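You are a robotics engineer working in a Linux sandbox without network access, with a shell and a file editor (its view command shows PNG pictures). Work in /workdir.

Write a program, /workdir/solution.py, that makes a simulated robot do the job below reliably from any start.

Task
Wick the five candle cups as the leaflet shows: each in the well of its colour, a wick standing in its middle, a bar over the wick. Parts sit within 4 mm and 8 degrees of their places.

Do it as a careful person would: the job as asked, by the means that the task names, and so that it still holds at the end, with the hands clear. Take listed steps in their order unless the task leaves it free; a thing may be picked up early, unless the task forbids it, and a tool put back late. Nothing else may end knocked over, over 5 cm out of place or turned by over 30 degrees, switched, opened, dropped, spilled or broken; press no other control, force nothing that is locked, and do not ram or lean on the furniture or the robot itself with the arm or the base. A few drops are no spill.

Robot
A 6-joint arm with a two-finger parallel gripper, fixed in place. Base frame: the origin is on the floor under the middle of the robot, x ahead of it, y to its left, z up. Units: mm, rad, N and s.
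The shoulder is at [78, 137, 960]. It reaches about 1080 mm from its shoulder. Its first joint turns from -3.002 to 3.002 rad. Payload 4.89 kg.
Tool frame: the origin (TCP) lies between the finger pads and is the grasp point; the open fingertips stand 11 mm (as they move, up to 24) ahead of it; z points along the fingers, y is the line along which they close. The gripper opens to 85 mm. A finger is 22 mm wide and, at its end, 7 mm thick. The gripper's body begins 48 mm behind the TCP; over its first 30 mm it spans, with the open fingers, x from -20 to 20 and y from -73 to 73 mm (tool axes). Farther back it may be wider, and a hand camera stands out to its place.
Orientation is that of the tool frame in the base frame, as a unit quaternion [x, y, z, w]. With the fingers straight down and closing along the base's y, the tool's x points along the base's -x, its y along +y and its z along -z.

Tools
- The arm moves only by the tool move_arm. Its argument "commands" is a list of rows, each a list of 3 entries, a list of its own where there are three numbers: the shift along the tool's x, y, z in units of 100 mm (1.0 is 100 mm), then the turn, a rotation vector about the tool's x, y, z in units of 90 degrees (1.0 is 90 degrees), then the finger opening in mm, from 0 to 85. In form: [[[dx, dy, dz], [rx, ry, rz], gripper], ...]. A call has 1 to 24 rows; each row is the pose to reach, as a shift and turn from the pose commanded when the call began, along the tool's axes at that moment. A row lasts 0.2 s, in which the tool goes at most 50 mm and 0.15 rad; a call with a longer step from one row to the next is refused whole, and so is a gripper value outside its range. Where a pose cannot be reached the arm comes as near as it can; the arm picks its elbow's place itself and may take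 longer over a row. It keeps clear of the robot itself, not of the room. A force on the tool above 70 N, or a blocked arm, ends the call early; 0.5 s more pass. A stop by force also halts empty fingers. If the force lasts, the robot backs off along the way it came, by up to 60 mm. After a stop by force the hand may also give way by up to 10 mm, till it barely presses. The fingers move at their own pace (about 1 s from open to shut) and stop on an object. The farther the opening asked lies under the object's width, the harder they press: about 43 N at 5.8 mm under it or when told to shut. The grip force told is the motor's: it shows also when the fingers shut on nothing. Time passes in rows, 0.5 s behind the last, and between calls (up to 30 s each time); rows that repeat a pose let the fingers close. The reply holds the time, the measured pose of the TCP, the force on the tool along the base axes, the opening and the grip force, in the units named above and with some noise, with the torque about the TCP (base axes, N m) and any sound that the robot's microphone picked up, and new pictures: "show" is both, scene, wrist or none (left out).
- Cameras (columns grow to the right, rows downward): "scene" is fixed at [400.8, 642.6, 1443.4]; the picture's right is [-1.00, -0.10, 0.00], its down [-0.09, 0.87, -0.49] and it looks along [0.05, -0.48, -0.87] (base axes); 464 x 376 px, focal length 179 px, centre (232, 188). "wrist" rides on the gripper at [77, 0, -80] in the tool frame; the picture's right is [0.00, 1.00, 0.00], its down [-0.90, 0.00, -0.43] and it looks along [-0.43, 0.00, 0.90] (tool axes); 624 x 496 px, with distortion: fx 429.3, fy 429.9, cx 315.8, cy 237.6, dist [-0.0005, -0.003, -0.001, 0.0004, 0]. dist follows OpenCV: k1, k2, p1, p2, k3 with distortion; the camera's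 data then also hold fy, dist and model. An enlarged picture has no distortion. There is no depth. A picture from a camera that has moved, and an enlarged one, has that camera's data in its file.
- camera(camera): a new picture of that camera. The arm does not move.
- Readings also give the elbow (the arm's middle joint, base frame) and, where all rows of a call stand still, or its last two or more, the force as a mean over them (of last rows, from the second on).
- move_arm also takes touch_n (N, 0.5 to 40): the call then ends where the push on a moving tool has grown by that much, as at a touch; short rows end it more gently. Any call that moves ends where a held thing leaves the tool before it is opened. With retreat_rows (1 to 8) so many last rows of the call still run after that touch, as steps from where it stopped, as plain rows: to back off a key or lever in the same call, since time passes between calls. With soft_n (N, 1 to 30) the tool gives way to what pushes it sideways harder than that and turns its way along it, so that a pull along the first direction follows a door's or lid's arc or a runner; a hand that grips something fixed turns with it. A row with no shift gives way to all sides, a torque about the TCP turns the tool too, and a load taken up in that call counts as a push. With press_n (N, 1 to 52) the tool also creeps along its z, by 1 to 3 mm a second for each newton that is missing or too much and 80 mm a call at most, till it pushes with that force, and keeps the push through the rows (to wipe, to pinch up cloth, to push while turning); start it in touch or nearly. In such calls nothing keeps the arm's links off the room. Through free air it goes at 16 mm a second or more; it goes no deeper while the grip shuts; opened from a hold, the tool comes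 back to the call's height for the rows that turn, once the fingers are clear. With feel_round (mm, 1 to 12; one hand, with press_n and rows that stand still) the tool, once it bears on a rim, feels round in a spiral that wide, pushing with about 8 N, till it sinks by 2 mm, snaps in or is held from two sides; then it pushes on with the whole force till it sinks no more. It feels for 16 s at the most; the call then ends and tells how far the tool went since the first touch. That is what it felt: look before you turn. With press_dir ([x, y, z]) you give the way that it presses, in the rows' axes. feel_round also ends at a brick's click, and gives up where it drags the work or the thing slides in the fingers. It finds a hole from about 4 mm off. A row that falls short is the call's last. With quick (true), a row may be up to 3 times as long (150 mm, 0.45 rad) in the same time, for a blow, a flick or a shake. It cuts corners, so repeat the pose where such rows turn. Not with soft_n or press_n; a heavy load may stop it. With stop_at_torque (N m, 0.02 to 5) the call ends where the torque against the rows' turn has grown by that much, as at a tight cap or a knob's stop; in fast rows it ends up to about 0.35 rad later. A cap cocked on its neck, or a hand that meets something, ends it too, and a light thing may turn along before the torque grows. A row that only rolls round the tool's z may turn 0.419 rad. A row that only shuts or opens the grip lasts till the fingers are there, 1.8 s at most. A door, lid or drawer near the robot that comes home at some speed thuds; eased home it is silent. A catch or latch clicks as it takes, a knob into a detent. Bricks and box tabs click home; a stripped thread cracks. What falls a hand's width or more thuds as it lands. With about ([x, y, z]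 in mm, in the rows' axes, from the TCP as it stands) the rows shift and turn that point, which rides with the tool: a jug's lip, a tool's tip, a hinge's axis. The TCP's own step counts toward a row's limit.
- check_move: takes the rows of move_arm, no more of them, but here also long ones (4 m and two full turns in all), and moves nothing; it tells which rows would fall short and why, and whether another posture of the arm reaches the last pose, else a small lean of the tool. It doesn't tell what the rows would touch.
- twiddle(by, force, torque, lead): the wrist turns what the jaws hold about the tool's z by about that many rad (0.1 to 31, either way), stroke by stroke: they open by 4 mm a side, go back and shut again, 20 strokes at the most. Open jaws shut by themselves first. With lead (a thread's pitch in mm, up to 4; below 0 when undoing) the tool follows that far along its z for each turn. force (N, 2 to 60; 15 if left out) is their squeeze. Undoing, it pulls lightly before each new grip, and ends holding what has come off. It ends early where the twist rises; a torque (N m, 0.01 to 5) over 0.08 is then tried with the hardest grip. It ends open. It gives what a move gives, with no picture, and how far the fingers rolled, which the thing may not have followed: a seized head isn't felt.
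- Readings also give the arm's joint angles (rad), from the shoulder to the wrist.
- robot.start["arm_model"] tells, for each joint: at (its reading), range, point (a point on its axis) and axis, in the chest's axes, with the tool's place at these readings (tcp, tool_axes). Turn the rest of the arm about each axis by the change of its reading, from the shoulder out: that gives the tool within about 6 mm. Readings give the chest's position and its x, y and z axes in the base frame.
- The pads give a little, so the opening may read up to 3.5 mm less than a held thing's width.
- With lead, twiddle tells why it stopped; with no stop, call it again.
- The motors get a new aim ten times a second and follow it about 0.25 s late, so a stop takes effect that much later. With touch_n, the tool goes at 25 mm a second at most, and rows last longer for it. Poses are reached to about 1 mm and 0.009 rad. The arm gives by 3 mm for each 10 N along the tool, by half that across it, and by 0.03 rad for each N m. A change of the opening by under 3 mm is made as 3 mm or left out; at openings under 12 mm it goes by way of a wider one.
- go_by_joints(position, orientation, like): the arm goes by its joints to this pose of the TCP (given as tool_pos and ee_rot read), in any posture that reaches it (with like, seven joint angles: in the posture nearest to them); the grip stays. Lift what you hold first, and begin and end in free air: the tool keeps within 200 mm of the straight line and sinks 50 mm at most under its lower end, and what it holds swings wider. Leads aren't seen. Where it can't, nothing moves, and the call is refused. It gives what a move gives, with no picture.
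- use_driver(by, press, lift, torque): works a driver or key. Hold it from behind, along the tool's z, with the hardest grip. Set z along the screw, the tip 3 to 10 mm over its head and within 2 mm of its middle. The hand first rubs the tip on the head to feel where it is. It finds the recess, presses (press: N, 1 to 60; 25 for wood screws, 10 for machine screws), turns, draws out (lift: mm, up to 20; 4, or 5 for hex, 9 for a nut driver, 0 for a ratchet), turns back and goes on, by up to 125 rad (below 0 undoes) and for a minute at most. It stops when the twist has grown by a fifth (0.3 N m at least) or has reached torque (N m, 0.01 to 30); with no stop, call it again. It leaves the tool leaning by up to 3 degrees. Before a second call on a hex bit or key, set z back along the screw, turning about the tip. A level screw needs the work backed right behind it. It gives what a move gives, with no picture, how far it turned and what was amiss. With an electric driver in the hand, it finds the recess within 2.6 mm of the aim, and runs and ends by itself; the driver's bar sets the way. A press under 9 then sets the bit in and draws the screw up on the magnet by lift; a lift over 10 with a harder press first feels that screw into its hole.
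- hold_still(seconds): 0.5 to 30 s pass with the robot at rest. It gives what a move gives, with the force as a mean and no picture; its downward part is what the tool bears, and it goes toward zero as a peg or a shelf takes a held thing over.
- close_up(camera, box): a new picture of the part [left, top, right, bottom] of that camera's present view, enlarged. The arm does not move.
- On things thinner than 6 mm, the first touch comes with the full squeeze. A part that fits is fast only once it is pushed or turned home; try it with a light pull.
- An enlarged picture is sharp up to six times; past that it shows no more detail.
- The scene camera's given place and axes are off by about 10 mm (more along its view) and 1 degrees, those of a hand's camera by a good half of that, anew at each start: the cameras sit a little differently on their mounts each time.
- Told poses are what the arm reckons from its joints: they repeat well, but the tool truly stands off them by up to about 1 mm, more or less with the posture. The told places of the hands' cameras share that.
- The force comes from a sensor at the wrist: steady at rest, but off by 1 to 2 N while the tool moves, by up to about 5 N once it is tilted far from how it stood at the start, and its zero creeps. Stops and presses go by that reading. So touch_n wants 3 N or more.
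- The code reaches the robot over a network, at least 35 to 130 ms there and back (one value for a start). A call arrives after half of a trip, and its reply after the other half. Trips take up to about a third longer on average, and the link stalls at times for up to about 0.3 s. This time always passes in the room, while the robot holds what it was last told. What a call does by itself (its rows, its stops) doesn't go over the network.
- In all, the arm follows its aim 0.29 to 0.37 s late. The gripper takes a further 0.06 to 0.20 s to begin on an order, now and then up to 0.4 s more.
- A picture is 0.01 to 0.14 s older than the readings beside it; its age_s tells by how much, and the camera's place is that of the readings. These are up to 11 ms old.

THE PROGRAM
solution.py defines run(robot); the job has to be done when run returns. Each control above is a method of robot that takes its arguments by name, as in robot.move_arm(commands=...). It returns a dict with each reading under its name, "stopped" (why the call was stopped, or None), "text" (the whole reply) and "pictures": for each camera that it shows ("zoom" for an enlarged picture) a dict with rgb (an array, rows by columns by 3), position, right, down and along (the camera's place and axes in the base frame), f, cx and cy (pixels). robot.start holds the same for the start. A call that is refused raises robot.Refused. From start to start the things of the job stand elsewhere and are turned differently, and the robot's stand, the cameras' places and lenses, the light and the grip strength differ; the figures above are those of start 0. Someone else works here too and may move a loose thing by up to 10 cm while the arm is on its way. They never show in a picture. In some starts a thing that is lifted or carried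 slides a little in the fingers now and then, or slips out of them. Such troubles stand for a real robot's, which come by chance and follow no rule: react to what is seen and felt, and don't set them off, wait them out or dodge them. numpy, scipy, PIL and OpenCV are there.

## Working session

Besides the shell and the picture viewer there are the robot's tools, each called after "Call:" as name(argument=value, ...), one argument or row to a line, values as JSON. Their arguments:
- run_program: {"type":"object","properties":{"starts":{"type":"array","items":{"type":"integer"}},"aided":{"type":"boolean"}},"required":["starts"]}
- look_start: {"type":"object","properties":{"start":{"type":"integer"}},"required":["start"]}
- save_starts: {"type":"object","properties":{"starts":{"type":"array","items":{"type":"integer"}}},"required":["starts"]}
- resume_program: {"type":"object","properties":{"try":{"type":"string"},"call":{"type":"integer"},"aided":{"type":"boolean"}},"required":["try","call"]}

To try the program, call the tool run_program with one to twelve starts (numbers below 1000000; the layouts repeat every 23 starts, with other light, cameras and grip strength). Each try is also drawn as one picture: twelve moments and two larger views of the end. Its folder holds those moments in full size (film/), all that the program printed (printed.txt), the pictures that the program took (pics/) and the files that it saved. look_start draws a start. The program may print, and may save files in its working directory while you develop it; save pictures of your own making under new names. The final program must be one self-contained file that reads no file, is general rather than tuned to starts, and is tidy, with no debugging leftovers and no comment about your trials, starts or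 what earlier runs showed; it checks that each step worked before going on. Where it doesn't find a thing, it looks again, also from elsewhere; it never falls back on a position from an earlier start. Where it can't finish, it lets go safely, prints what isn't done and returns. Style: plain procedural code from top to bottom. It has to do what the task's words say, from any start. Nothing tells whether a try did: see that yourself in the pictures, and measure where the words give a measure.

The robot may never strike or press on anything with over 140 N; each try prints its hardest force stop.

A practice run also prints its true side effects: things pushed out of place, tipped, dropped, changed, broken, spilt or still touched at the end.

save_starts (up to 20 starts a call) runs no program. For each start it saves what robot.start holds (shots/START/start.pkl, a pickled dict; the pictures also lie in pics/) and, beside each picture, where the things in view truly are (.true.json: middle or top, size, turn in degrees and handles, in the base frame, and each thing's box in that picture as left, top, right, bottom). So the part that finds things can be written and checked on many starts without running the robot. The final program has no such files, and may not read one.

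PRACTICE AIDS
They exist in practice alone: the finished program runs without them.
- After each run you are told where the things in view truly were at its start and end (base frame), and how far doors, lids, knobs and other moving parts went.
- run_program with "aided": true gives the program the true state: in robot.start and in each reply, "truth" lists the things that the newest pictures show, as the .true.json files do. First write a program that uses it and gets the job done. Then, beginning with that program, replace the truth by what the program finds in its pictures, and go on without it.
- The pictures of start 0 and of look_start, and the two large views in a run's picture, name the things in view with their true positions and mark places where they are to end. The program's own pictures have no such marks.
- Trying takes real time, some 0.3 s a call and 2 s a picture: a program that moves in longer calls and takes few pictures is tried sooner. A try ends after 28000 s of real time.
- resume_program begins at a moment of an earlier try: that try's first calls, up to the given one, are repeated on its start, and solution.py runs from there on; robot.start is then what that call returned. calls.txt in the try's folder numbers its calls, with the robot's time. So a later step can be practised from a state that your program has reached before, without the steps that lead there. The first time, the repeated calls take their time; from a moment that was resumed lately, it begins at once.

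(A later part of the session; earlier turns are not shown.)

```bash
cd /workdir && cat src/a_shapes.py src/b_vision.py
```

```text
"""Wick five candle cups: cups into the wells of their colours, then wicks, then bars.

Lengths are in mm. A pose is a 4 x 4 matrix in the base frame. A part's own frame lies at its
middle, with z pointing up when it stands as it should.
"""
import itertools
from functools import lru_cache
from types import SimpleNamespace as Record

import cv2
import numpy as np
from numpy.linalg import inv, norm
from scipy.spatial.transform import Rotation

X, Y, Z = np.eye(3)

CAMERA_PLACE = (77, 0, -80)
CAMERA_AXES = np.array([(0, 1, 0), (-0.9028, 0, -0.43), (-0.43, 0, 0.9028)]).T

# The jig's and the board's frames lie in their top faces, with x along their length.
JIG_SIZE = (370, 96, 25)
WELLS = np.array([(72.0 * k, 8, 0) for k in range(-2, 3)])
ALL_WELLS = range(len(WELLS))
LABELS = np.array([(72.0 * k, -34, 0.5) for k in range(-2, 3)])
WELL_DEPTH = 12
CUP_FLOOR = 6.5
BOARD_SIZE = (860, 300, 9)
RAILS = [(x, 35, 6) for x in (233, 267, 333, 367)]
RAIL_SIZE = (6, 140, 12)
KINDS = ("cup", "wick", "bar")
HALF_HEIGHT = {"cup": 27.5, "wick": 40, "bar": 6}
ROD_RADIUS = 1.75
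BAR_PROFILE = [(33, 6), (-33, 6), (-33, -6), (-28.7, -6), (-27, -2), (27, -2), (28.7, -6), (33, -6)]


# ---------------------------------------------------------------- poses

def frame(rotation=np.eye(3), position=(0, 0, 0)):
    pose = np.eye(4)
    pose[:3, :3], pose[:3, 3] = rotation, position
    return pose


def shift(*offset):
    return frame(position=offset)


def turn(axis, degrees):
    return frame(Rotation.from_rotvec(np.radians(degrees) * np.asarray(axis)).as_matrix())


def twist(vector):
    return frame(Rotation.from_rotvec(vector[3:]).as_matrix(), vector[:3])


def twist_of(pose):
    return np.r_[pose[:3, 3], Rotation.from_matrix(pose[:3, :3]).as_rotvec()]


def carry(pose, points):
    return np.asarray(points) @ pose[:3, :3].T + pose[:3, 3]


def unit(vector):
    return vector / (norm(vector, axis=-1, keepdims=True) + 1e-12)


def angle(a, b):
    return np.degrees(np.arccos(np.clip(unit(a) @ unit(b), -1, 1)))


def heading(vector):
    return np.degrees(np.arctan2(vector[1], vector[0]))


def distance(a, b):
    return norm(a[:3, 3] - b[:3, 3])


def level_distance(a, b):
    return norm(a[:2, 3] - b[:2, 3])


def about_axis(position, axis):
    """Pose of a round part with this axis; its y is level."""
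    return shift(*position) @ turn(Z, heading(axis)) @ turn(Y, angle(axis, Z))


def grid(*axes):
    return np.array(list(itertools.product(*axes)), float)


def span(half, step):
    return np.arange(-half, half + 0.01, step)


# ---------------------------------------------------------------- outlines
# An outline's row holds a point, the edge's direction and the normals of the two faces there.

def line(a, b, normal, other=None, step=4.0):
    a, b = np.array(a, float), np.array(b, float)
    count = max(2, int(norm(b - a) / step))
    along = (np.arange(count)[:, None] + 0.5) / count
    rest = np.r_[unit(b - a), normal, normal if other is None else other]
    return np.c_[a + along * (b - a), np.tile(rest, (count, 1))]


def ring(centre, radius, count, up=0, out=0):
    """A circle between a face looking up (1) or down (-1) and one looking out (1) or in (-1)."""
    turns = 2 * np.pi * np.arange(count) / count
    spokes = np.c_[np.cos(turns), np.sin(turns), np.zeros(count)]
    return np.c_[centre + radius * spokes, np.cross(Z, spokes),
                 np.tile(up * Z, (count, 1)), out * spokes]


def rectangle(centre, length, width, step):
    corners = centre + np.array([(1, 1, 0), (-1, 1, 0), (-1, -1, 0), (1, -1, 0)]) * (length / 2, width / 2, 0)
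    return np.vstack([line(corners[k - 1], corners[k], Z, step=step) for k in range(4)])


def bar_edges():
    corners = np.array([(x, 0, z) for x, z in BAR_PROFILE])
    normals = unit(np.cross(Y, np.roll(corners, 1, axis=0) - corners)) * -1
    edges = [ring(6 * Z, 2.75, 12, up=1), ring(-2 * Z, 5, 12, up=-1)]
    for k, corner in enumerate(corners):
        edges += [line(corners[k - 1] + side, corner + side, normals[k], side, step=6)
                  for side in (8 * Y, -8 * Y)]
        if corner[2] != -2:
            edges.append(line(corner - 8 * Y, corner + 8 * Y, normals[k], normals[(k + 1) % 8], step=2.5))
    return np.vstack(edges)


def finger_edges():
    """The light strips and the pads' rims of the fully open fingers, in the tool's frame."""
    ends = [((11, 44.15, -24), (11, 44.15, 4)), ((11, 49.25, -24), (11, 49.25, 4)),
            ((11, 44.7, -26.2), (11, 48.6, -26.2)), ((9.7, 44.2, 9.7), (9.7, 48, 9.7)),
            ((-11, 42.6, -20), (-11, 42.6, 4)), ((-6, 42.6, 11), (6, 42.6, 11))]
    return np.vstack([line(a * side, b * side, X, step=norm(a - b) / 8)
                      for a, b in np.array(ends) for side in ((1, 1, 1), (1, -1, 1))])


EDGES = {
    "jig": np.vstack([rectangle(np.zeros(3), *JIG_SIZE[:2], 8)]
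                     + [rectangle(label, 60, 20, 6) for label in LABELS]
                     + [ring(well, 26.65, 24, up=1) for well in WELLS]),
    "board": np.vstack([rectangle(np.zeros(3), *BOARD_SIZE[:2], 12)]
                       + [rectangle(rail + 6 * Z, *RAIL_SIZE[:2], 16) for rail in RAILS]),
    "fingers": finger_edges(),
    "cup": np.vstack([ring(26.9 * Z, 25.7, 36, up=1, out=1), ring(-26.9 * Z, 25.7, 36, up=-1, out=1)]),
    "wick": np.vstack([ring(-39.5 * Z, 9.9, 20, up=up) for up in (1, -1)]),
    "bar": bar_edges(),
}
CUP_LIP = ring(26.9 * Z, 22.5, 36, out=1)
CUP_LINING = ring(22.5 * Z, 22.4, 36, out=-1)


def outline(kind, eye):
    """The edges that show from the point eye, in the thing's own frame."""
    edges = [EDGES[kind]]
    if kind in ("cup", "wick"):
        radius, low, high = (26, -25, 25) if kind == "cup" else (ROD_RADIUS, -33, 38)
        toward = unit(eye * (1, 1, 0))
        side = np.cross(Z, toward)
        sine = radius / max(norm(eye[:2]), radius)
        if sine < 0.9:
            for sign in (1, -1):
                foot = radius * (sine * toward + sign * np.sqrt(1 - sine ** 2) * side)
                edges.append(line(foot + low * Z, foot + high * Z, unit(eye)))
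        if kind == "cup" and eye[2] > 40:
            edges += [CUP_LIP, CUP_LINING]
        if kind == "wick":
            end = 38.6 * Z + 1.4 * np.cross(unit(eye - 40 * Z), side)
            edges.append(line(end - 0.4 * side, end + 0.4 * side, unit(eye), step=0.2))
    edges = np.vstack(edges)
    sight = eye - edges[:, :3]
    return edges[((sight * edges[:, 6:9]).sum(1) > 0) | ((sight * edges[:, 9:]).sum(1) > 0)]


def fingertip(gap):
    """How far the fingertips stand ahead of the TCP at this opening."""
    return np.interp(gap, (0, 16, 35, 52, 66, 85), (23.8, 24.1, 22.9, 20.5, 17.2, 11))


def finger_boxes(gap):
    """Lowest and highest corners of boxes around the finger on the tool's +y side."""
    half, tip = gap / 2, fingertip(gap)
    return [((-11, half, tip - 38), (11, half + 7, tip)),
            ((-7.5, half + 7, tip - 38), (7.5, half + 13, tip - 9)),
            ((-14, half + 1, tip - 62), (14, half + 19, tip - 36)),
            ((-20, half + 12, tip - 85), (20, half + 31 + 0.2 * (85 - gap), tip - 44))]


def extent(kind, pose):
    """The lowest and the highest level of a part."""
    heights = carry(pose, np.vstack([EDGES[kind][:, :3], HALF_HEIGHT[kind] * Z]))[:, 2]
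    return heights.min(), heights.max()


# ---------------------------------------------------------------- solids

def solid(pose, half, radius=0.0, wall=0.0, margin=1.5, comfort=8.0):
    """A box, widened by a radius around its z; with a wall's thickness, only its sides.

    The hand has to stay `margin` away from it, and would rather stay `comfort` farther.
    """
    return Record(inverse=inv(pose), half=np.array(half, float), radius=radius, wall=wall,
                  margin=margin, comfort=comfort)


def gap_to(body, points):
    """How far these points lie outside a solid."""
    beyond = abs(carry(body.inverse, points)) - body.half
    x, y, z = beyond[..., 0], beyond[..., 1], beyond[..., 2]
    side = np.hypot(np.maximum(x, 0), np.maximum(y, 0)) + np.minimum(np.maximum(x, y), 0) - body.radius
    if body.wall:
        side = abs(side + body.wall / 2) - body.wall / 2
    return np.hypot(np.maximum(side, 0), np.maximum(z, 0)) + np.minimum(np.maximum(side, z), 0)


def part_solids(kind, pose):
    if kind == "cup":
        return [solid(pose, (0, 0, 27.5), 26, wall=3.7), solid(pose @ shift(0, 0, -25), (0, 0, 2.5), 26)]
    if kind == "wick":
        return [solid(pose, (0, 0, 40), ROD_RADIUS, margin=6), solid(pose @ shift(0, 0, -39), (0, 0, 1), 10)]
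    return [solid(pose @ shift(0, 0, 2), (33, 8, 4))]


def surroundings(world):
    """The leaflet behind the board, the wall with what hangs on it, and the tray beside the board."""
    leaflet = world.board @ shift(0, 164, -BOARD_SIZE[2]) @ turn(X, -36) @ shift(0, 30, 165)
    return [solid(leaflet, (215, 30, 165), margin=18),
            solid(world.board @ shift(0, 420, 0), (2000, 100, 2000), margin=20),
            solid(world.board @ shift(-620, -180, 0), (150, 260, 102), margin=12)]


def among(part, parts):
    return any(part is other for other in parts)


def obstacles(world, *ignored):
    """The solids of everything that stands on the table, but for the ignored parts."""
    bodies = [solid(world.jig @ shift(0, 0, -JIG_SIZE[2] / 2), np.array(JIG_SIZE) / 2)]
    bodies += [solid(world.board @ shift(*rail), np.array(RAIL_SIZE) / 2, margin=1, comfort=4)
               for rail in RAILS]
    for part in world.parts:
        if not among(part, ignored):
            bodies += part_solids(part.kind, part.pose)
    return bodies + surroundings(world)


def close_to(bodies, point, radius):
    return [body for body in bodies if gap_to(body, point) < radius]


def ground(world, points):
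    """The height of the table, the board or the jig under these points."""
    points = np.asarray(points, float)
    heights = np.full(points.shape[:-1], world.board[2, 3] - BOARD_SIZE[2])
    for pose, size in ((world.board, BOARD_SIZE), (world.jig, JIG_SIZE)):
        inside = (abs(carry(inv(pose), points)[..., :2]) < np.array(size[:2]) / 2).all(-1)
        heights = np.where(inside, pose[2, 3], heights)
    return heights

# ---------------------------------------------------------------- pictures

def told_place(reply):
    """The camera's told place in the tool's frame; differences within the readings' noise don't count."""
    place = Rotation.from_quat(reply["ee_rot"]).inv().apply(
        np.subtract(reply["pictures"]["wrist"]["position"], reply["tool_pos"]))
    return np.where(abs(place - CAMERA_PLACE) < (1.3, 1.3, 0.6), CAMERA_PLACE, place)


def make_view(picture, gap, mount, place=CAMERA_PLACE):
    """An undistorted picture with its edge strengths and the camera's corrected pose."""
    lens = np.array([[picture["f"], 0, picture["cx"]],
                     [0, picture.get("fy", picture["f"]), picture["cy"]], [0, 0, 1]])
    rgb = cv2.undistort(picture["rgb"], lens, np.array(picture.get("dist", np.zeros(5))))
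    smooth = cv2.GaussianBlur(rgb.astype(np.float32), (0, 0), 0.7)
    gx, gy = cv2.Sobel(smooth, -1, 1, 0) / 8, cv2.Sobel(smooth, -1, 0, 1) / 8
    axes = Rotation.from_matrix(np.c_[picture["right"], picture["down"], picture["along"]])
    told = frame(axes.as_matrix(), picture["position"])
    view = Record(lens=lens, rgb=np.uint8(smooth + 0.5), gap=gap, told=told, spread={}, screens=[],
                  tool=told @ inv(frame(CAMERA_AXES, place)),
                  tensor=np.dstack([(gx * gx).sum(2), (gx * gy).sum(2), (gy * gy).sum(2)]))
    set_mount(view, mount)
    return view


def set_mount(view, mount):
    """Correct the camera's pose and mark the pixels that the fingers leave free."""
    view.camera = view.told @ mount
    view.free = np.zeros(view.rgb.shape[:2], np.uint8)
    view.free[4:-4, 4:-4] = 1
    for (low, high), side in itertools.product(finger_boxes(view.gap), (1, -1)):
        corners = project(view, carry(view.tool, grid(*zip(low, high)) * (1, side, 1)))
        cv2.fillConvexPoly(view.free, cv2.convexHull(corners.astype(np.int32)), 0)
    view.free = cv2.erode(view.free, np.ones((5, 5), np.uint8))


def project(view, points):
    rays = (points - view.camera[:3, 3]) @ (view.camera[:3, :3] @ view.lens.T)
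    return rays[..., :2] / np.maximum(rays[..., 2:], 1)


def on_level(view, pixels, height):
    """Where the rays through these pixels meet the level plane at this height."""
    rays = np.c_[pixels, np.ones(len(pixels))] @ inv(view.lens).T @ view.camera[:3, :3].T
    return view.camera[:3, 3] + rays * (height - view.camera[2, 3]) / np.minimum(rays[:, 2:], -0.05)


def sample(image, pixels, mode=cv2.INTER_LINEAR):
    maps = np.atleast_2d(pixels[..., 0]), np.atleast_2d(pixels[..., 1])
    values = cv2.remap(image, maps[0].astype(np.float32), maps[1].astype(np.float32), mode)
    return values.reshape(pixels.shape[:-1] + image.shape[2:])


def in_sight(view, points):
    return sample(view.free, project(view, points), cv2.INTER_NEAREST) > 0


def hue_and_saturation(rgb):
    hsv = cv2.cvtColor(np.float32(rgb).reshape(-1, 1, 3), cv2.COLOR_RGB2HSV).reshape(np.shape(rgb))
    return hsv[..., 0], hsv[..., 1]


def hue_gap(a, b):
    return abs((a - b + 180) % 360 - 180)


def colour_at(views, points):
    """The median colour of those of the points that the views show."""
    seen = np.vstack([sample(view.rgb, project(view, points))[in_sight(view, points) & unscreened(view, points)]
                      for view in views])
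    return np.median(seen, axis=0) if len(seen) else np.zeros(3)


# ---------------------------------------------------------------- fitting outlines to pictures

LOOSE = (10, 10, 10, 0.5, 0.5, 0.5)
FLAT = (20, 20, 0.01, 1e-5, 1e-5, 0.5)
TIED = (1, 1, 0.05, 0.003, 0.003, 0.003)
LEAST_SHARE = {"cup": 0.25, "wick": 0.25, "bar": 0.42, "jig": 0.1, "board": 0.1}


def screened(views, bodies, point, radius=45):
    """The views, with those solids noted in them that may hide what lies around a point."""
    copies = []
    for view in views:
        sight = point + np.arange(0, 120, 10)[:, None] * unit(view.camera[:3, 3] - point)
        screens = [body for body in bodies if gap_to(body, sight).min() < radius]
        copies.append(Record(**{**vars(view), "screens": screens}))
    return copies


def unscreened(view, points):
    sights = points[:, None] + np.arange(3, 110, 3)[:, None] * unit(view.camera[:3, 3] - points)[:, None]
    return np.all([np.ones(len(points))] + [gap_to(body, sights).min(1) > 0.3 for body in view.screens], axis=0)


def drawn(view, kind, pose):
    """The outline's points that no solid hides, their pixels and normals, and the count of all."""
    edges = outline(kind, carry(inv(pose), view.camera[:3, 3]))
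    total = len(edges)
    if view.screens:
        edges = edges[unscreened(view, carry(pose, edges[:, :3]))]
    points = carry(pose, edges[:, :3])
    pixels = project(view, points)
    along = unit(project(view, points + 0.1 * edges[:, 3:6] @ pose[:3, :3].T) - pixels)
    return points, pixels, along[:, ::-1] * (-1, 1), total


def strength(tensor, normal):
    """How much steeper the picture is across a line with this normal than along it."""
    nx, ny = normal[..., 0], normal[..., 1]
    across = tensor[..., 0] * nx * nx + 2 * tensor[..., 1] * nx * ny + tensor[..., 2] * ny * ny
    along = tensor[..., 0] + tensor[..., 2] - across
    return np.maximum(np.sqrt(np.maximum(across, 0)) - np.sqrt(np.maximum(along, 0)), 0)


def evidence(steepness):
    return steepness ** 2 / (steepness ** 2 + 16)


def match(view, kind, pose, reach):
    """For each outline point in sight: the picture's edge within reach (pixels) across it."""
    points, pixels, normals, total = drawn(view, kind, pose)
    if kind != "fingers" and len(points):
        keep = in_sight(view, points)
        points, pixels, normals = points[keep], pixels[keep], normals[keep]
    if len(points) < 6:
        return None
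    steps = span(reach + 0.5, 0.5)
    tensor = sample(view.tensor, pixels[:, None] + steps[:, None] * normals[:, None], cv2.INTER_CUBIC)
    profile = strength(tensor, normals[:, None])
    before, here, after = profile[:, :-2], profile[:, 1:-1], profile[:, 2:]
    merit = (here >= before) * (here > after) * evidence(here) * here ** 0.25
    best = np.arange(len(points)), np.argmax(merit * np.exp(-(steps[1:-1] / reach) ** 2), axis=1)
    bend = np.minimum(before[best] - 2 * here[best] + after[best], -1e-6)
    offset = steps[1:-1][best[1]] + np.clip(0.25 * (before[best] - after[best]) / bend, -0.25, 0.25)
    weight, leeway = evidence(here[best]) * (merit[best] > 0), max(0.9, 190 / distance(view.camera, pose))
    return Record(points=points, pixels=pixels, normals=normals, offset=offset, weight=weight,
                  support=weight * np.exp(-0.5 * (offset / leeway) ** 2), share=len(points) / total)


def equations(view, found, reach, about):
    """Weighted rows that tell how a twist in the frame `about` moves the outline onto the edges."""
    rays = (found.points - view.camera[:3, 3]) @ view.camera[:3, :3]
    slope = found.normals * np.diag(view.lens)[:2] / rays[:, 2:]
    pull = np.c_[slope, -(slope * rays[:, :2]).sum(1) / rays[:, 2]] @ view.camera[:3, :3].T @ about[:3, :3]
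    weight = np.sqrt(found.weight / (1 + (3 * found.offset / reach) ** 2))
    rows = np.c_[pull, np.cross(carry(inv(about), found.points), pull)]
    return rows * weight[:, None], found.offset * weight


def fit(views, kind, pose, reaches=(5, 5, 4, 3, 2, 2), slack=LOOSE):
    """Draw a pose onto the pictures' edges; slack (mm and rad, base axes) ties it to where it began."""
    prior = pose
    stiffness = np.diag(1 / np.array(slack)) @ np.kron(np.eye(2), pose[:3, :3])
    for reach in reaches:
        rows, sides = [stiffness], [stiffness @ twist_of(inv(pose) @ prior)]
        for view in views:
            found = match(view, kind, pose, reach)
            if found:
                row, side = equations(view, found, reach, pose)
                rows.append(row)
                sides.append(side)
        pose = pose @ twist(np.linalg.lstsq(np.vstack(rows), np.concatenate(sides), rcond=None)[0])
    return pose


def agreement(view, kind, pose):
    """The part of the outline that lies on edges of the picture; None if too little is in sight."""
    found = match(view, kind, pose, 3)
    return found.support.mean() if found and found.share >= LEAST_SHARE[kind] else None


def score(views, kind, pose, least=1):
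    """The mean agreement of the views, without the worst third, in which the thing may be hidden."""
    marks = sorted((m for m in (agreement(view, kind, pose) for view in views) if m is not None),
                   reverse=True)
    return np.mean(marks[:len(marks) - len(marks) // 3]) if len(marks) >= least else 0.0


def coarse_tensor(view, blur):
    """Edge directions with evened-out strength, spread by so many pixels."""
    if blur not in view.spread:
        view.spread.clear()
        power = view.tensor[..., :1] + view.tensor[..., 2:]
        even = view.tensor / (power + 30)
        ridge = np.dstack([even[..., 0] - even[..., 2], 2 * even[..., 1]])
        view.spread[blur] = cv2.GaussianBlur(ridge, (0, 0), blur) * (0.5 + 0.5 * blur)
    return view.spread[blur]


def sweep(views, kind, pose, offsets, blur):
    """The best of many shifts (base axes) of a pose, with a rough mark for it."""
    total, count = np.zeros(len(offsets)), np.full(len(offsets), 20.0)
    for view in views:
        points, _, normals, _ = drawn(view, kind, pose)
        if len(points) == 0:
            continue
        doubled = np.c_[normals[:, 0] ** 2 - normals[:, 1] ** 2, 2 * normals[:, 0] * normals[:, 1]]
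        for batch in np.array_split(np.arange(len(offsets)), len(offsets) // 300 + 1):
            pixels = project(view, points + offsets[batch, None])
            marks = np.clip(np.einsum("ijk,jk->ij", sample(coarse_tensor(view, blur), pixels), doubled), 0, 1)
            free = np.ones_like(marks) if kind == "fingers" else sample(view.free, pixels, cv2.INTER_NEAREST)
            total[batch] += (marks * free).sum(1)
            count[batch] += free.sum(1)
    best = np.argmax(total / count)
    return shift(*offsets[best]) @ pose, total[best] / count[best]


def best_fit(views, kind, guesses, offsets, blur, tries=3, least=1, slack=LOOSE):
    """Sweep every guess, fit the most promising ones, and give the best pose with its score."""
    swept = sorted((sweep(views, kind, guess, offsets, blur) for guess in guesses),
                   key=lambda pair: -pair[1])
    reaches = (2 * blur + 2, 2 * blur + 1, 4, 3, 3, 2, 2)
    poses = [fit(views, kind, pose, reaches, slack=slack) for pose, _ in swept[:tries]]
    return max(((pose, score(views, kind, pose, least)) for pose in poses), key=lambda pair: pair[1])


# ---------------------------------------------------------------- the jig, the camera's mount, the board

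def spot_jig(view):
    """A rough pose of the jig from its row of coloured labels, or None."""
    hue, saturation = hue_and_saturation(view.rgb)
    blobs = []
    for low, high in ((44, 70), (80, 170), (190, 245), (250, 310), (315, 368)):
        mask = (hue_gap(hue, (low + high) / 2) < (high - low) / 2) & (saturation > 0.22) & (view.free > 0)
        mask = cv2.morphologyEx(np.uint8(mask), cv2.MORPH_OPEN, np.ones((7, 7), np.uint8))
        _, _, stats, centres = cv2.connectedComponentsWithStats(mask)
        blobs += [(low, centre) for centre, area in zip(centres[1:], stats[1:, 4]) if 200 < area < 6000]
    eye, guesses = view.camera[:3, 3], []
    spots = [(colour, on_level(view, [centre], eye[2] - 1)[0] - eye) for colour, centre in blobs]
    for (colour, a), (other, b) in itertools.permutations(spots, 2):
        drop = 72 / norm(b - a)
        if colour == other or not 250 < drop < 650:
            continue
        for k in range(4):
            guess = shift(*(eye + drop * a)) @ turn(Z, heading(b - a)) @ shift(*-LABELS[k])
            near = {c for c, spot in spots
                    if norm(carry(guess, LABELS) - eye - drop * spot, axis=1).min() < 12}
            if len(near) >= 3:
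                guesses.append(guess)
    if not guesses:
        return None
    offsets = grid(span(6, 3), span(6, 3), span(12, 6))
    pose, mark = best_fit([view], "jig", guesses, offsets, 3, tries=5, slack=(20, 20, 20, 0.02, 0.02, 0.5))
    return pose if mark > 0.4 else None


def centre_on_fingers(views):
    """A shift of the camera's mount that lets the open fingers' outline fall on them."""
    riding = [Record(**{**vars(view), "camera": inv(view.tool) @ view.told}) for view in views[:5]]
    axes, pose = riding[0].camera[:3, :3], np.eye(4)
    for offsets, blur in ((grid(span(14, 1), span(14, 1), span(32, 2)), 2.5),
                          (grid(span(2, 0.4), span(2, 0.4), span(4, 0.8)), 1)):
        pose, _ = sweep(riding, "fingers", pose, offsets @ axes.T, blur)
    return shift(*(-pose[:3, 3] @ axes))


def calibrate(views, jig):
    """The camera's true pose relative to its told one, from the fingers and the jig, and the jig."""
    mount = centre_on_fingers(views)
    for view in views:
        set_mount(view, mount)
    jig, _ = sweep(views, "jig", jig, grid(span(12, 3), span(12, 3), span(24, 3)), 4)
    for reach in (10, 10, 8, 6, 4, 3, 3, 2, 2, 2):
        rows, sides = [np.diag([0.01] * 3 + [1] * 3 + [0.05] * 3 + [20] * 3)], [np.zeros(12)]
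        for view in views:
            found = match(view, "jig", jig, reach)
            if found:
                row, side = equations(view, found, reach, jig)
                rows.append(np.c_[row, -equations(view, found, reach, view.camera)[0]])
                sides.append(side)
            row, side = equations(view, match(view, "fingers", view.tool, 3), 3, view.camera)
            rows.append(np.c_[0 * row, -row])
            sides.append(side)
        step = np.linalg.lstsq(np.vstack(rows), np.concatenate(sides), rcond=None)[0]
        jig, mount = jig @ twist(step[:6]), mount @ twist(step[6:])
        for view in views:
            set_mount(view, mount)
    return mount, shift(*jig[:3, 3]) @ turn(Z, heading(jig[:3, 0]))


def facing_robot(jig):
    """The jig's frame, turned so that its y points away from the robot."""
    return jig if jig[:2, 1] @ jig[:2, 3] > 0 else jig @ turn(Z, 180)


def find_board(views, jig):
    guesses = [facing_robot(jig) @ shift(0, -100, -JIG_SIZE[2]) @ turn(Z, yaw) for yaw in span(8, 2)]
    pose, _ = best_fit(views, "board", guesses, grid(span(120, 8), span(120, 8), [0]), 4, slack=FLAT)
    return shift(*pose[:3, 3]) @ turn(Z, heading(pose[:3, 0]))


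def label_colours(views, jig):
    patch = grid(span(20, 10), span(5, 5), [0])
    return np.array([colour_at(views, carry(jig, label + patch)) for label in LABELS])
```

```bash
cd /workdir && cat src/c_find.py src/d_motion.py
```

```text
# ---------------------------------------------------------------- finding the parts

MAP_STEP = 1.5
ACCEPT = {"cup": 0.45, "wick": 0.5, "bar": 0.5}
LEAST_PROOF = {"wick": 0.38, "bar": 0.45}


def ground_map(world):
    """A grid of points on the ground, over the board and the table around it."""
    x, y = np.meshgrid(span(570, MAP_STEP), np.arange(-390, 280, MAP_STEP))
    points = carry(world.board, np.dstack([x, y, 0 * x]))
    points[..., 2] = ground(world, points)
    return points


def open_ground(world, points):
    """Which points of a map are taken up neither by the surroundings nor by a known part."""
    bodies = surroundings(world) + [solid(part.pose, (0, 0, 45), 26) for part in world.parts if part.kind == "cup"]
    return np.all([gap_to(body, points) > body.margin for body in bodies], axis=0)


def map_of(views, points, layer):
    """The mean of layer(view, pixels) over the views that show each point of a grid."""
    total, count = 0, 0
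    for view in views:
        pixels = project(view, points)
        free = sample(view.free, pixels, cv2.INTER_NEAREST)[..., None]
        total, count = total + np.atleast_3d(layer(view, pixels)) * free, count + free
    return np.float32(total / np.maximum(count, 1.3))


def peaks(values, count, least, spacing):
    rows, columns = np.nonzero((values >= cv2.dilate(values, np.ones((spacing, spacing)))) & (values > least))
    order = np.argsort(-values[rows, columns])[:count]
    return list(zip(rows[order], columns[order]))


def stroke(degrees, length, along=0.0, across=0.0):
    """A filter that averages a map over a line at this heading and offset."""
    kernel = np.zeros((55, 55), np.float32)
    points = carry(turn(Z, degrees), grid(along + span(length / 2, 0.5), [across], [0]))
    columns, rows = np.int32(np.round(27 + points[:, :2] / MAP_STEP)).T
    np.add.at(kernel, (rows, columns), 1 / len(points))
    return kernel


def has_colour(rgb, label):
    """Where a picture has a label's colour; yellow is judged strictly, to tell it from wood."""
    (hue, saturation), (tint, vivid) = hue_and_saturation(rgb), hue_and_saturation(label)
    leeway, share = (6, 0.8) if 30 < tint < 70 else (20, 0.6)
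    return (hue_gap(hue, tint) < leeway) & (saturation > share * vivid)


def cup_colour(world, views, pose):
    """The number of the well whose label has the colour of the cup at this pose, or None."""
    votes = np.zeros(len(world.colours))
    for view in views:
        edges = outline("cup", carry(inv(pose), view.camera[:3, 3]))
        points = carry(pose, edges[np.hypot(edges[:, 0], edges[:, 1]) > 25, :3] * (0.93, 0.93, 0.97))
        seen = sample(view.rgb, project(view, points))[in_sight(view, points) & unscreened(view, points)]
        if len(seen):
            votes += [has_colour(seen, label).mean() / len(views) for label in world.colours]
    return int(np.argmax(votes)) if votes.max() > 0.2 else None


def mouth_up(world, views, pose, colour):
    """The cup's pose, turned over if its coloured base shows where its mouth should be."""
    vote = 0
    for view in views:
        eye = carry(inv(pose), view.camera[:3, 3])
        end = carry(pose, ring(np.sign(eye[2]) * 27.5 * Z, 9, 12)[:, :3])
        if abs(unit(eye)[2]) > 0.3 and (in_sight(view, end) & unscreened(view, end)).all():
            vote += unit(eye)[2] * (0.5 - has_colour(sample(view.rgb, project(view, end)), world.colours[colour]).mean())
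    return pose if vote >= 0 else pose @ turn(Y, 180)


def cup_seeds(world, views):
    seeds = [part.pose[:3, 3] for part in world.parts if part.kind == "cup"]
    known = len(seeds)
    for view, label in itertools.product(views, world.colours):
        mask = np.uint8(has_colour(view.rgb, label)) & view.free
        mask = cv2.morphologyEx(mask, cv2.MORPH_CLOSE, np.ones((5, 5), np.uint8))
        for contour in cv2.findContours(mask, cv2.RETR_EXTERNAL, cv2.CHAIN_APPROX_SIMPLE)[0]:
            centre, sides, _ = cv2.minAreaRect(contour)
            spot = on_level(view, [centre], world.board[2, 3] + 33)[0]
            scale = (spot - view.camera[:3, 3]) @ view.camera[:3, 2] / view.lens[0, 0]
            local = carry(inv(world.board), spot)
            if (40 < min(sides) * scale and max(sides) * scale < 125 and abs(local[0]) < 570
                    and -390 < local[1] < 260 and all(norm(spot - seed) > 14 for seed in seeds)):
                seeds.append(spot)
    for seed in seeds[known:]:
        place = shift(seed[0], seed[1], ground(world, seed) + 27)
        guesses = ([place, shift(0, 0, -WELL_DEPTH) @ place]
                   + [shift(0, 0, -3) @ place @ turn(Z, yaw) @ turn(Y, 17) for yaw in range(0, 360, 45)]
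                   + [place @ turn(Z, yaw) @ turn(Y, 90) for yaw in range(0, 180, 15)])
        yield guesses, grid(span(15, 3), span(15, 3), [-7, 0, 7])


def wick_seeds(world, views):
    def thin_and_light(view, pixels):
        light = view.rgb.min(axis=2)
        ridge = cv2.morphologyEx(light, cv2.MORPH_TOPHAT, np.ones((11, 11))) / (0.3 * np.float32(light) + 10)
        return sample(cv2.dilate(np.minimum(ridge, 1), np.ones((2, 2))), pixels)

    points = ground_map(world)
    free = open_ground(world, points)
    levels = [map_of(views, points + height * Z, thin_and_light)[..., 0] for height in (5, 15, 30, 45, 60, 75)]
    for spot in peaks((np.mean(levels[1:], axis=0) + np.min(levels[1:], axis=0)) * free, 12, 0.6, 9):
        yield [shift(*(points[spot] + 40 * Z))], grid(span(4, 1), span(4, 1), [0])
    yaws = np.arange(0, 180, 4)
    lines = np.array([np.uint8(250 * cv2.filter2D(levels[0], -1, stroke(yaw, 70)) + 1) for yaw in yaws])
    standing_out = cv2.GaussianBlur((lines.max(0) - np.median(lines, axis=0)) / 250, (3, 3), 0.4)
    for spot in peaks(standing_out * free, 10, 0.3, 21):
        way = turn(Z, yaws[np.argmax(lines[:, spot[0], spot[1]])] + heading(world.board[:3, 0]))
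        place = shift(*(points[spot] + 6 * Z)) @ way
        yield ([place @ turn(Z, yaw) @ turn(Y, tilt) for yaw in (0, 180) for tilt in (96, 89)],
               grid(span(15, 1.5), span(3, 1), [-3, 0, 3]) @ way[:3, :3].T)
    for cup in [part for part in world.parts if part.kind == "cup"]:
        foot = cup.pose @ shift(0, 0, CUP_FLOOR - 27.5)
        yield ([foot @ shift(0, 0, 40)] + [foot @ turn(Z, yaw) @ turn(Y, tilt) @ shift(0, 0, 40 + tilt / 6)
                                           for yaw in range(0, 360, 30) for tilt in (8, 18, 28)],
               grid(span(10, 2), span(10, 2), [0]))


def bar_seeds(world, views):
    def edges_and_greyness(view, pixels):
        flat = sample(np.float32(view.rgb), pixels)
        gx, gy = cv2.Sobel(flat, -1, 1, 0) / 8, cv2.Sobel(flat, -1, 0, 1) / 8
        xx, xy, yy = (gx * gx).sum(2), (gx * gy).sum(2), (gy * gy).sum(2)
        grey = flat.min(2) > 0.66 * flat.max(2)
        return np.dstack([(xx - yy) / (xx + yy + 30), 2 * xy / (xx + yy + 30), grey])

    points, yaws = ground_map(world), np.arange(0, 180, 7.5)
    marks = np.zeros((len(yaws),) + points.shape[:2], np.float32)
    for height in (11, 18):
        cosine, sine, grey = cv2.split(map_of(views, points + height * Z, edges_and_greyness))
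        for k, yaw in enumerate(yaws):
            across = cosine * np.cos(np.radians(2 * yaw)) + sine * np.sin(np.radians(2 * yaw))
            sides = [cv2.filter2D(np.maximum(-across, 0), -1, stroke(yaw, 60, across=y)) for y in (7, -7)]
            ends = cv2.filter2D(np.maximum(across, 0), -1,
                                stroke(yaw + 90, 10, across=32.5) + stroke(yaw + 90, 10, across=-32.5))
            inside = cv2.filter2D(grey, -1, stroke(yaw, 60))
            marks[k] = np.maximum(marks[k], (np.minimum(*sides) + 0.3 * ends) * inside ** 2)
    for spot in peaks(marks.max(0) * open_ground(world, points), 22, 0.25, 11):
        way = turn(Z, yaws[np.argmax(marks[:, spot[0], spot[1]])] + heading(world.board[:3, 0]))
        place = shift(*(points[spot] + 8 * Z)) @ way
        yield ([place @ turn(Y, pitch) @ turn(X, roll) for pitch in (0, 11, -11)
                for roll in (0, 28, -28, 90, -90, 180)],
               grid(span(6, 2), span(6, 2), span(7.5, 2.5)) @ way[:3, :3].T)
    for cup in [part for part in world.parts if part.kind == "cup"]:
        yield ([cup.pose @ shift(0, 0, 30) @ turn(Z, yaw) for yaw in range(0, 180, 10)],
               grid(span(21, 3), span(21, 3), [0, 3]))


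def body_points(kind, pose):
    """Points that lie well inside a part's material."""
    if kind == "cup":
        return carry(pose, np.vstack([ring(height * Z, 24, 12)[:, :3] for height in (-10, 10, 25)]))
    return carry(pose, grid([0], [0], span(36, 4)) if kind == "wick" else grid(span(30, 5), [-4, 4], [3]))


def in_a_cup(world, kind, pose):
    return kind == "wick" and any(part.kind == "cup" and distance(part.pose, pose) < 33 for part in world.parts)


def is_covered(world, part):
    """Whether a wick has a bar over it, or a cup has a wick or a bar."""
    return any(KINDS.index(other.kind) > KINDS.index(part.kind) and level_distance(other.pose, part.pose) < 20
               and other.pose[2, 3] > part.pose[2, 3] - 10 for other in world.parts)


def is_possible(world, kind, pose):
    """Whether a part could be at this pose: on something, but not inside anything."""
    points = body_points(kind, pose)
    gaps = np.min([gap_to(body, points) for body in obstacles(world)], axis=0)
    heights = points[:, 2] - ground(world, points)
    if in_a_cup(world, kind, pose):
        return True
    sunk = np.mean((gaps < -0.5) | (heights < -0.5))
    return sunk < 0.15 and min(gaps.min(), heights.min()) < (22 if kind == "cup" else 13)


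def settled(world, views, kind, pose, mark, least):
    """A fitted pose and its score, made upright and exact in height if the part is in a seat or stands flat."""
    place = min((seat(world, kind, well) for well in ALL_WELLS), key=lambda place: distance(place, pose))
    if distance(place, pose) < 10:
        tied = best_fit(views, kind, [place], grid(span(2, 1), span(2, 1), [0]), 1.5, least=least, slack=TIED)
        return tied if tied[1] > mark - 0.1 else (pose, mark)
    height = ground(world, pose[:3, 3]) + HALF_HEIGHT[kind]
    if kind != "bar" and abs(pose[2, 3] - height) < 2.5 and angle(pose[:3, 2], Z) < 2.5:
        pose = shift(*pose[:2, 3], height) @ turn(Z, heading(pose[:3, 0]))
    return pose, mark


def proof(world, view, kind, pose):
    """How much of a part's ends and of its middle lies on edges that the jig doesn't account for."""
    found = match(view, kind, pose, 3)
    if not found:
        return 0.0
    _, pixels, normals, _ = drawn(view, "jig", world.jig)
    apart = (found.pixels + found.offset[:, None] * found.normals)[:, None] - pixels
    taken = (abs((apart * normals).sum(2)) < 2) & (norm(apart, axis=2) < 8) & (abs(found.normals @ normals.T) > 0.9)
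    support, whole = found.support * ~taken.any(1), outline(kind, carry(inv(pose), view.camera[:3, 3]))[:, :3]
    ends, all_ends = [(abs(points[:, 0]) > 27.5) | (points[:, 2] < -36)
                      for points in (carry(inv(pose), found.points), whole)]
    return np.sqrt(support[ends].sum() / max(all_ends.sum(), 1) * support[~ends].sum() / max((~all_ends).sum(), 1))


def is_convincing(world, views, kind, pose):
    """Whether a wick or a bar is as pale as they are, and two of the views show most of it."""
    colour = colour_at(views, body_points(kind, pose))
    proofs = sorted(proof(world, view, kind, pose) for view in views)
    return colour.min() > 0.6 * colour.max() and np.mean(proofs[-2:]) > LEAST_PROOF[kind]


def views_of(views, point, count=5):
    """The nearest views that show a point."""
    showing = [view for view in views if in_sight(view, point[None])[0]]
    return sorted(showing, key=lambda view: norm(view.camera[:3, 3] - point))[:count]


def forget(world, *parts):
    world.parts = [other for other in world.parts if not among(other, parts)]


def add_parts(world, views, kind):
    """Add the parts of this kind that two of the views show and that aren't known yet."""
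    found, bodies = [], obstacles(world)
    for guesses, offsets in {"cup": cup_seeds, "wick": wick_seeds, "bar": bar_seeds}[kind](world, views):
        near = screened(views_of(views, guesses[0][:3, 3]), bodies, guesses[0][:3, 3])
        if len(near) < 2:
            continue
        pose, mark = best_fit(near, kind, guesses, offsets, 2 if kind == "cup" else 1.2, tries=8, least=2)
        colour = cup_colour(world, near, pose) if kind == "cup" else None
        if colour is not None:
            pose = fit(near, kind, mouth_up(world, near, pose, colour))
            mark = score(near, kind, pose, least=2)
        pose, mark = settled(world, near, kind, pose, mark, least=2)
        if mark > ACCEPT[kind] and (colour is not None if kind == "cup" else is_convincing(world, near, kind, pose)):
            found.append(Record(kind=kind, pose=pose, mark=mark, colour=colour, failures=0))
    for part in sorted(found, key=lambda part: -part.mark):
        same = [other for other in world.parts if other.kind == kind]
        twins = [other for other in same if kind == "cup" and other.colour == part.colour]
        if (all(distance(part.pose, other.pose) > 13 for other in same) and is_possible(world, kind, part.pose)
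                and not any(part.mark < 0.68 or among(twin, found) for twin in twins)):
            forget(world, *twins)
            world.parts.append(part)

# ---------------------------------------------------------------- the arm's reach and the room around the hand

ARM_REACH = 815
ROLL_LIMIT = 2.9
TRAVEL_HEIGHT = 88


class Trouble(Exception):
    """A step didn't go as expected."""


def wrist_joints(world, position, pointing):
    """The middles of the wrist's three joints for this place and direction of the tool."""
    third = position - 242 * pointing
    x, y, _ = third - world.shoulder
    swing = np.arctan2(y, x) - np.arcsin(min(1, 133.5 / np.hypot(x, y)))
    side = np.array([-np.sin(swing), np.cos(swing), 0])
    second = third - 100 * unit(np.cross(pointing, side))
    return second - 133.5 * side, second, third


def reach_left(world, tool):
    return ARM_REACH - norm(wrist_joints(world, tool[:3, 3], tool[:3, 2])[0] - world.shoulder)


def roll_of(world, tool):
    """The angle of the arm's last joint at this pose."""
    _, second, third = wrist_joints(world, tool[:3, 3], tool[:3, 2])
    x, y, _ = (third - second) @ tool[:3, :3]
    return np.arctan2(y, -x)


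def rolled(world, position, pointing, roll):
    """The tool's pose with this place, direction and angle of the last joint."""
    _, second, third = wrist_joints(world, position, pointing)
    y = np.cross(third - second, pointing) / 100
    return frame(np.c_[np.cross(y, pointing), y, pointing], position) @ turn(Z, np.degrees(roll))


def pointing_down(yaw, pitch=0):
    return turn(Z, yaw) @ turn(Y, 180 + pitch)


def lean(tool):
    return angle(tool[:3, 2], -Z)


def way_out(tool):
    """The steepest direction in which the hand can leave without brushing what lies between the pads."""
    return unit(Z - tool[2, 1] * tool[:3, 1])


def backed_off(tool, height):
    return shift(*way_out(tool) * height / way_out(tool)[2]) @ tool


@lru_cache(maxsize=None)
def hand_balls(gap):
    """Balls (place in the tool's frame, radius) that make up the fingers, the body and the camera."""
    def filled(low, high, step, radius):
        points = grid(*[np.linspace(a, b, int(np.ceil((b - a) / step)) + 1) for a, b in zip(low, high)])
        return np.c_[points, np.full(len(points), radius)]

    finger = np.vstack([filled(*box, step, radius)
                        for box, step, radius in zip(finger_boxes(gap), (4, 6, 8, 11), (0, 0, 1, 3))])
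    camera = filled((-16, -14, -17), (16, 14, -5), 11, 9)
    camera[:, :3] = carry(frame(CAMERA_AXES, CAMERA_PLACE), camera[:, :3])
    return np.vstack([finger, finger * (1, -1, 1, 1), camera, filled((-16, -40, -80), (16, 40, -54), 11, 6),
                      filled((30, 0, -120), (70, 0, -110), 20, 20), filled((0, 0, -200), (0, 0, -115), 20, 46),
                      filled((-50, -24, -135), (-50, 24, -95), 20, 16)])


def arm_balls(world, tool, gap):
    balls = hand_balls(round(gap))
    first, second, third = wrist_joints(world, tool[:3, 3], tool[:3, 2])
    wrist = np.vstack([third - 30 * tool[:3, 2], np.linspace(third, second, 4), np.linspace(second, first, 5)])
    return np.vstack([carry(tool, balls[:, :3]), wrist]), np.r_[balls[:, 3], np.full(len(wrist), 66)]


def crowding(world, bodies, tool, gap):
    """A cost for how near the hand comes to these solids; infinite if it meets one or the ground."""
    points, radii = arm_balls(world, tool, gap)
    if (points[:, 2] - radii - ground(world, points)).min() < 0:
        return np.inf
    cost = 0
    for body in bodies:
        if body.margin > 10 or (gap_to(body, points[::7]) - radii[::7]).min() < 50:
            spare = (gap_to(body, points) - radii).min() - body.margin
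            if spare < 0:
                return np.inf
            cost = max(cost, max(0, body.comfort - spare) ** 2 / 3)
    return cost


def underside(world, tool):
    """The level of the lowest point of the hand and of what it holds."""
    points, radii = arm_balls(world, tool, world.opening)
    level = (points[:, 2] - radii).min()
    return min(level, extent(world.held.kind, tool @ world.in_hand)[0]) if world.held else level


# ---------------------------------------------------------------- moving

def take_reply(world, reply):
    """Note the readings; with a picture, give its view. The camera's pose is the finer reading."""
    world.reply, world.gap, view = reply, reply["finger_gap"], None
    world.tool = frame(Rotation.from_quat(reply["ee_rot"]).as_matrix(), reply["tool_pos"] + world.offset)
    if "wrist" in (reply.get("pictures") or {}):
        view = make_view(reply["pictures"]["wrist"], world.gap, world.mount, world.camera_place)
        world.offset = view.tool[:3, 3] - reply["tool_pos"]
        world.tool = view.tool
    return view


def in_steps(start, poses, step):
    """The poses with as many more between them as the limits of a row ask for."""
    path = []
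    for pose in poses:
        change = twist_of(inv(start) @ pose)
        count = int(max(norm(change[:3]) / step, norm(change[3:]) / 0.14)) + 1
        path += [start @ twist(change * (k + 1) / count) for k in range(count)]
        start = pose
    return path


def move(world, poses, step=45, picture=False, **options):
    """Go through the poses, or until a call is stopped; gives the view from the end if asked."""
    view, done = None, 0
    while done < len(poses):
        rows, last = [], world.tool
        while done < len(poses) and len(rows) < 24:
            path = in_steps(last, [poses[done]], step)
            if len(rows) + len(path) <= 24:
                done += 1
            rows += path[:24 - len(rows)]
            last = rows[-1]
        changes = [twist_of(inv(world.tool) @ pose) for pose in rows]
        commands = [[list(change[:3] / 100), list(change[3:] / (np.pi / 2)), world.opening] for change in changes]
        show = {"show": "wrist"} if picture and done == len(poses) else {}
        view = take_reply(world, world.robot.move_arm(commands=commands, **options, **show))
        if world.reply["stopped"]:
            break
    return view


def move_freely(world, poses, step=45, picture=False):
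    """Move where nothing should be met; before a picture, let the arm come to rest."""
    view = move(world, poses + poses[-1:] * (2 if picture else 0), step, picture)
    if world.reply["stopped"]:
        raise Trouble(world.reply["stopped"])
    return view


def feel_down(world, poses, force):
    """Move until something is touched, and tell by how much the last pose's height was missed."""
    move(world, poses, step=20, touch_n=force)
    return world.tool[2, 3] - poses[-1][2, 3]


def set_opening(world, opening):
    world.opening = float(np.clip(opening, 0, 85))
    move(world, [world.tool])


def holds(world, width):
    """Whether the fingers' opening tells of something this wide between them."""
    return max(width - 4.5, 1.5) < world.gap < width + 3


def let_go(world):
    world.held = None
    set_opening(world, world.hold.opening)


def aloft(world, tool):
    """The pose, raised if need be until the hand and its load pass over everything on the table."""
    return backed_off(tool, max(0, world.jig[2, 3] + TRAVEL_HEIGHT - underside(world, tool)))


def back_off(world):
    """After a trouble: open the fingers if they have lost their load, and rise."""
    if world.held and (not holds(world, world.hold.width) or "left the tool" in (world.reply["stopped"] or "")):
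        let_go(world)
    move(world, [aloft(world, world.tool)], step=25)


def swing(world, start, end):
    """Poses from one to another, with the last joint turning within its range."""
    rolls = roll_of(world, start), roll_of(world, end)
    count = int(max(distance(start, end) / 43, abs(rolls[1] - rolls[0]) / 0.125,
                    angle(start[:3, 2], end[:3, 2]) / 7)) + 1
    return [rolled(world, start[:3, 3] * (1 - k) + end[:3, 3] * k, unit(start[:3, 2] * (1 - k) + end[:3, 2] * k),
                   rolls[0] * (1 - k) + rolls[1] * k) for k in np.arange(1, count + 1) / count]


def travel(world, goal, picture=False):
    """Go up, across and down to a pose; by way of the room before the board if the direct way is barred."""
    start, end = aloft(world, world.tool), aloft(world, goal)
    middle = carry(world.board, (np.clip(carry(inv(world.board), (start + end)[:3, 3] / 2)[0], -150, 150), -120, 160))
    hub = rolled(world, middle, -Z, (roll_of(world, start) + roll_of(world, end)) / 2)
    for stops in ([start, end], [start, hub, end]):
        path = [aloft(world, pose) for a, b in zip(stops, stops[1:]) for pose in swing(world, a, b)]
        if all(reach_left(world, pose) > 2 and crowding(world, surroundings(world), pose, world.opening) < np.inf
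               for pose in path):
            break
    rise = [start, start] if distance(start, world.tool) > 5 else []
    sink = [end, goal] if distance(end, goal) > 1 else []
    return move_freely(world, rise + path + sink, picture=picture)
```

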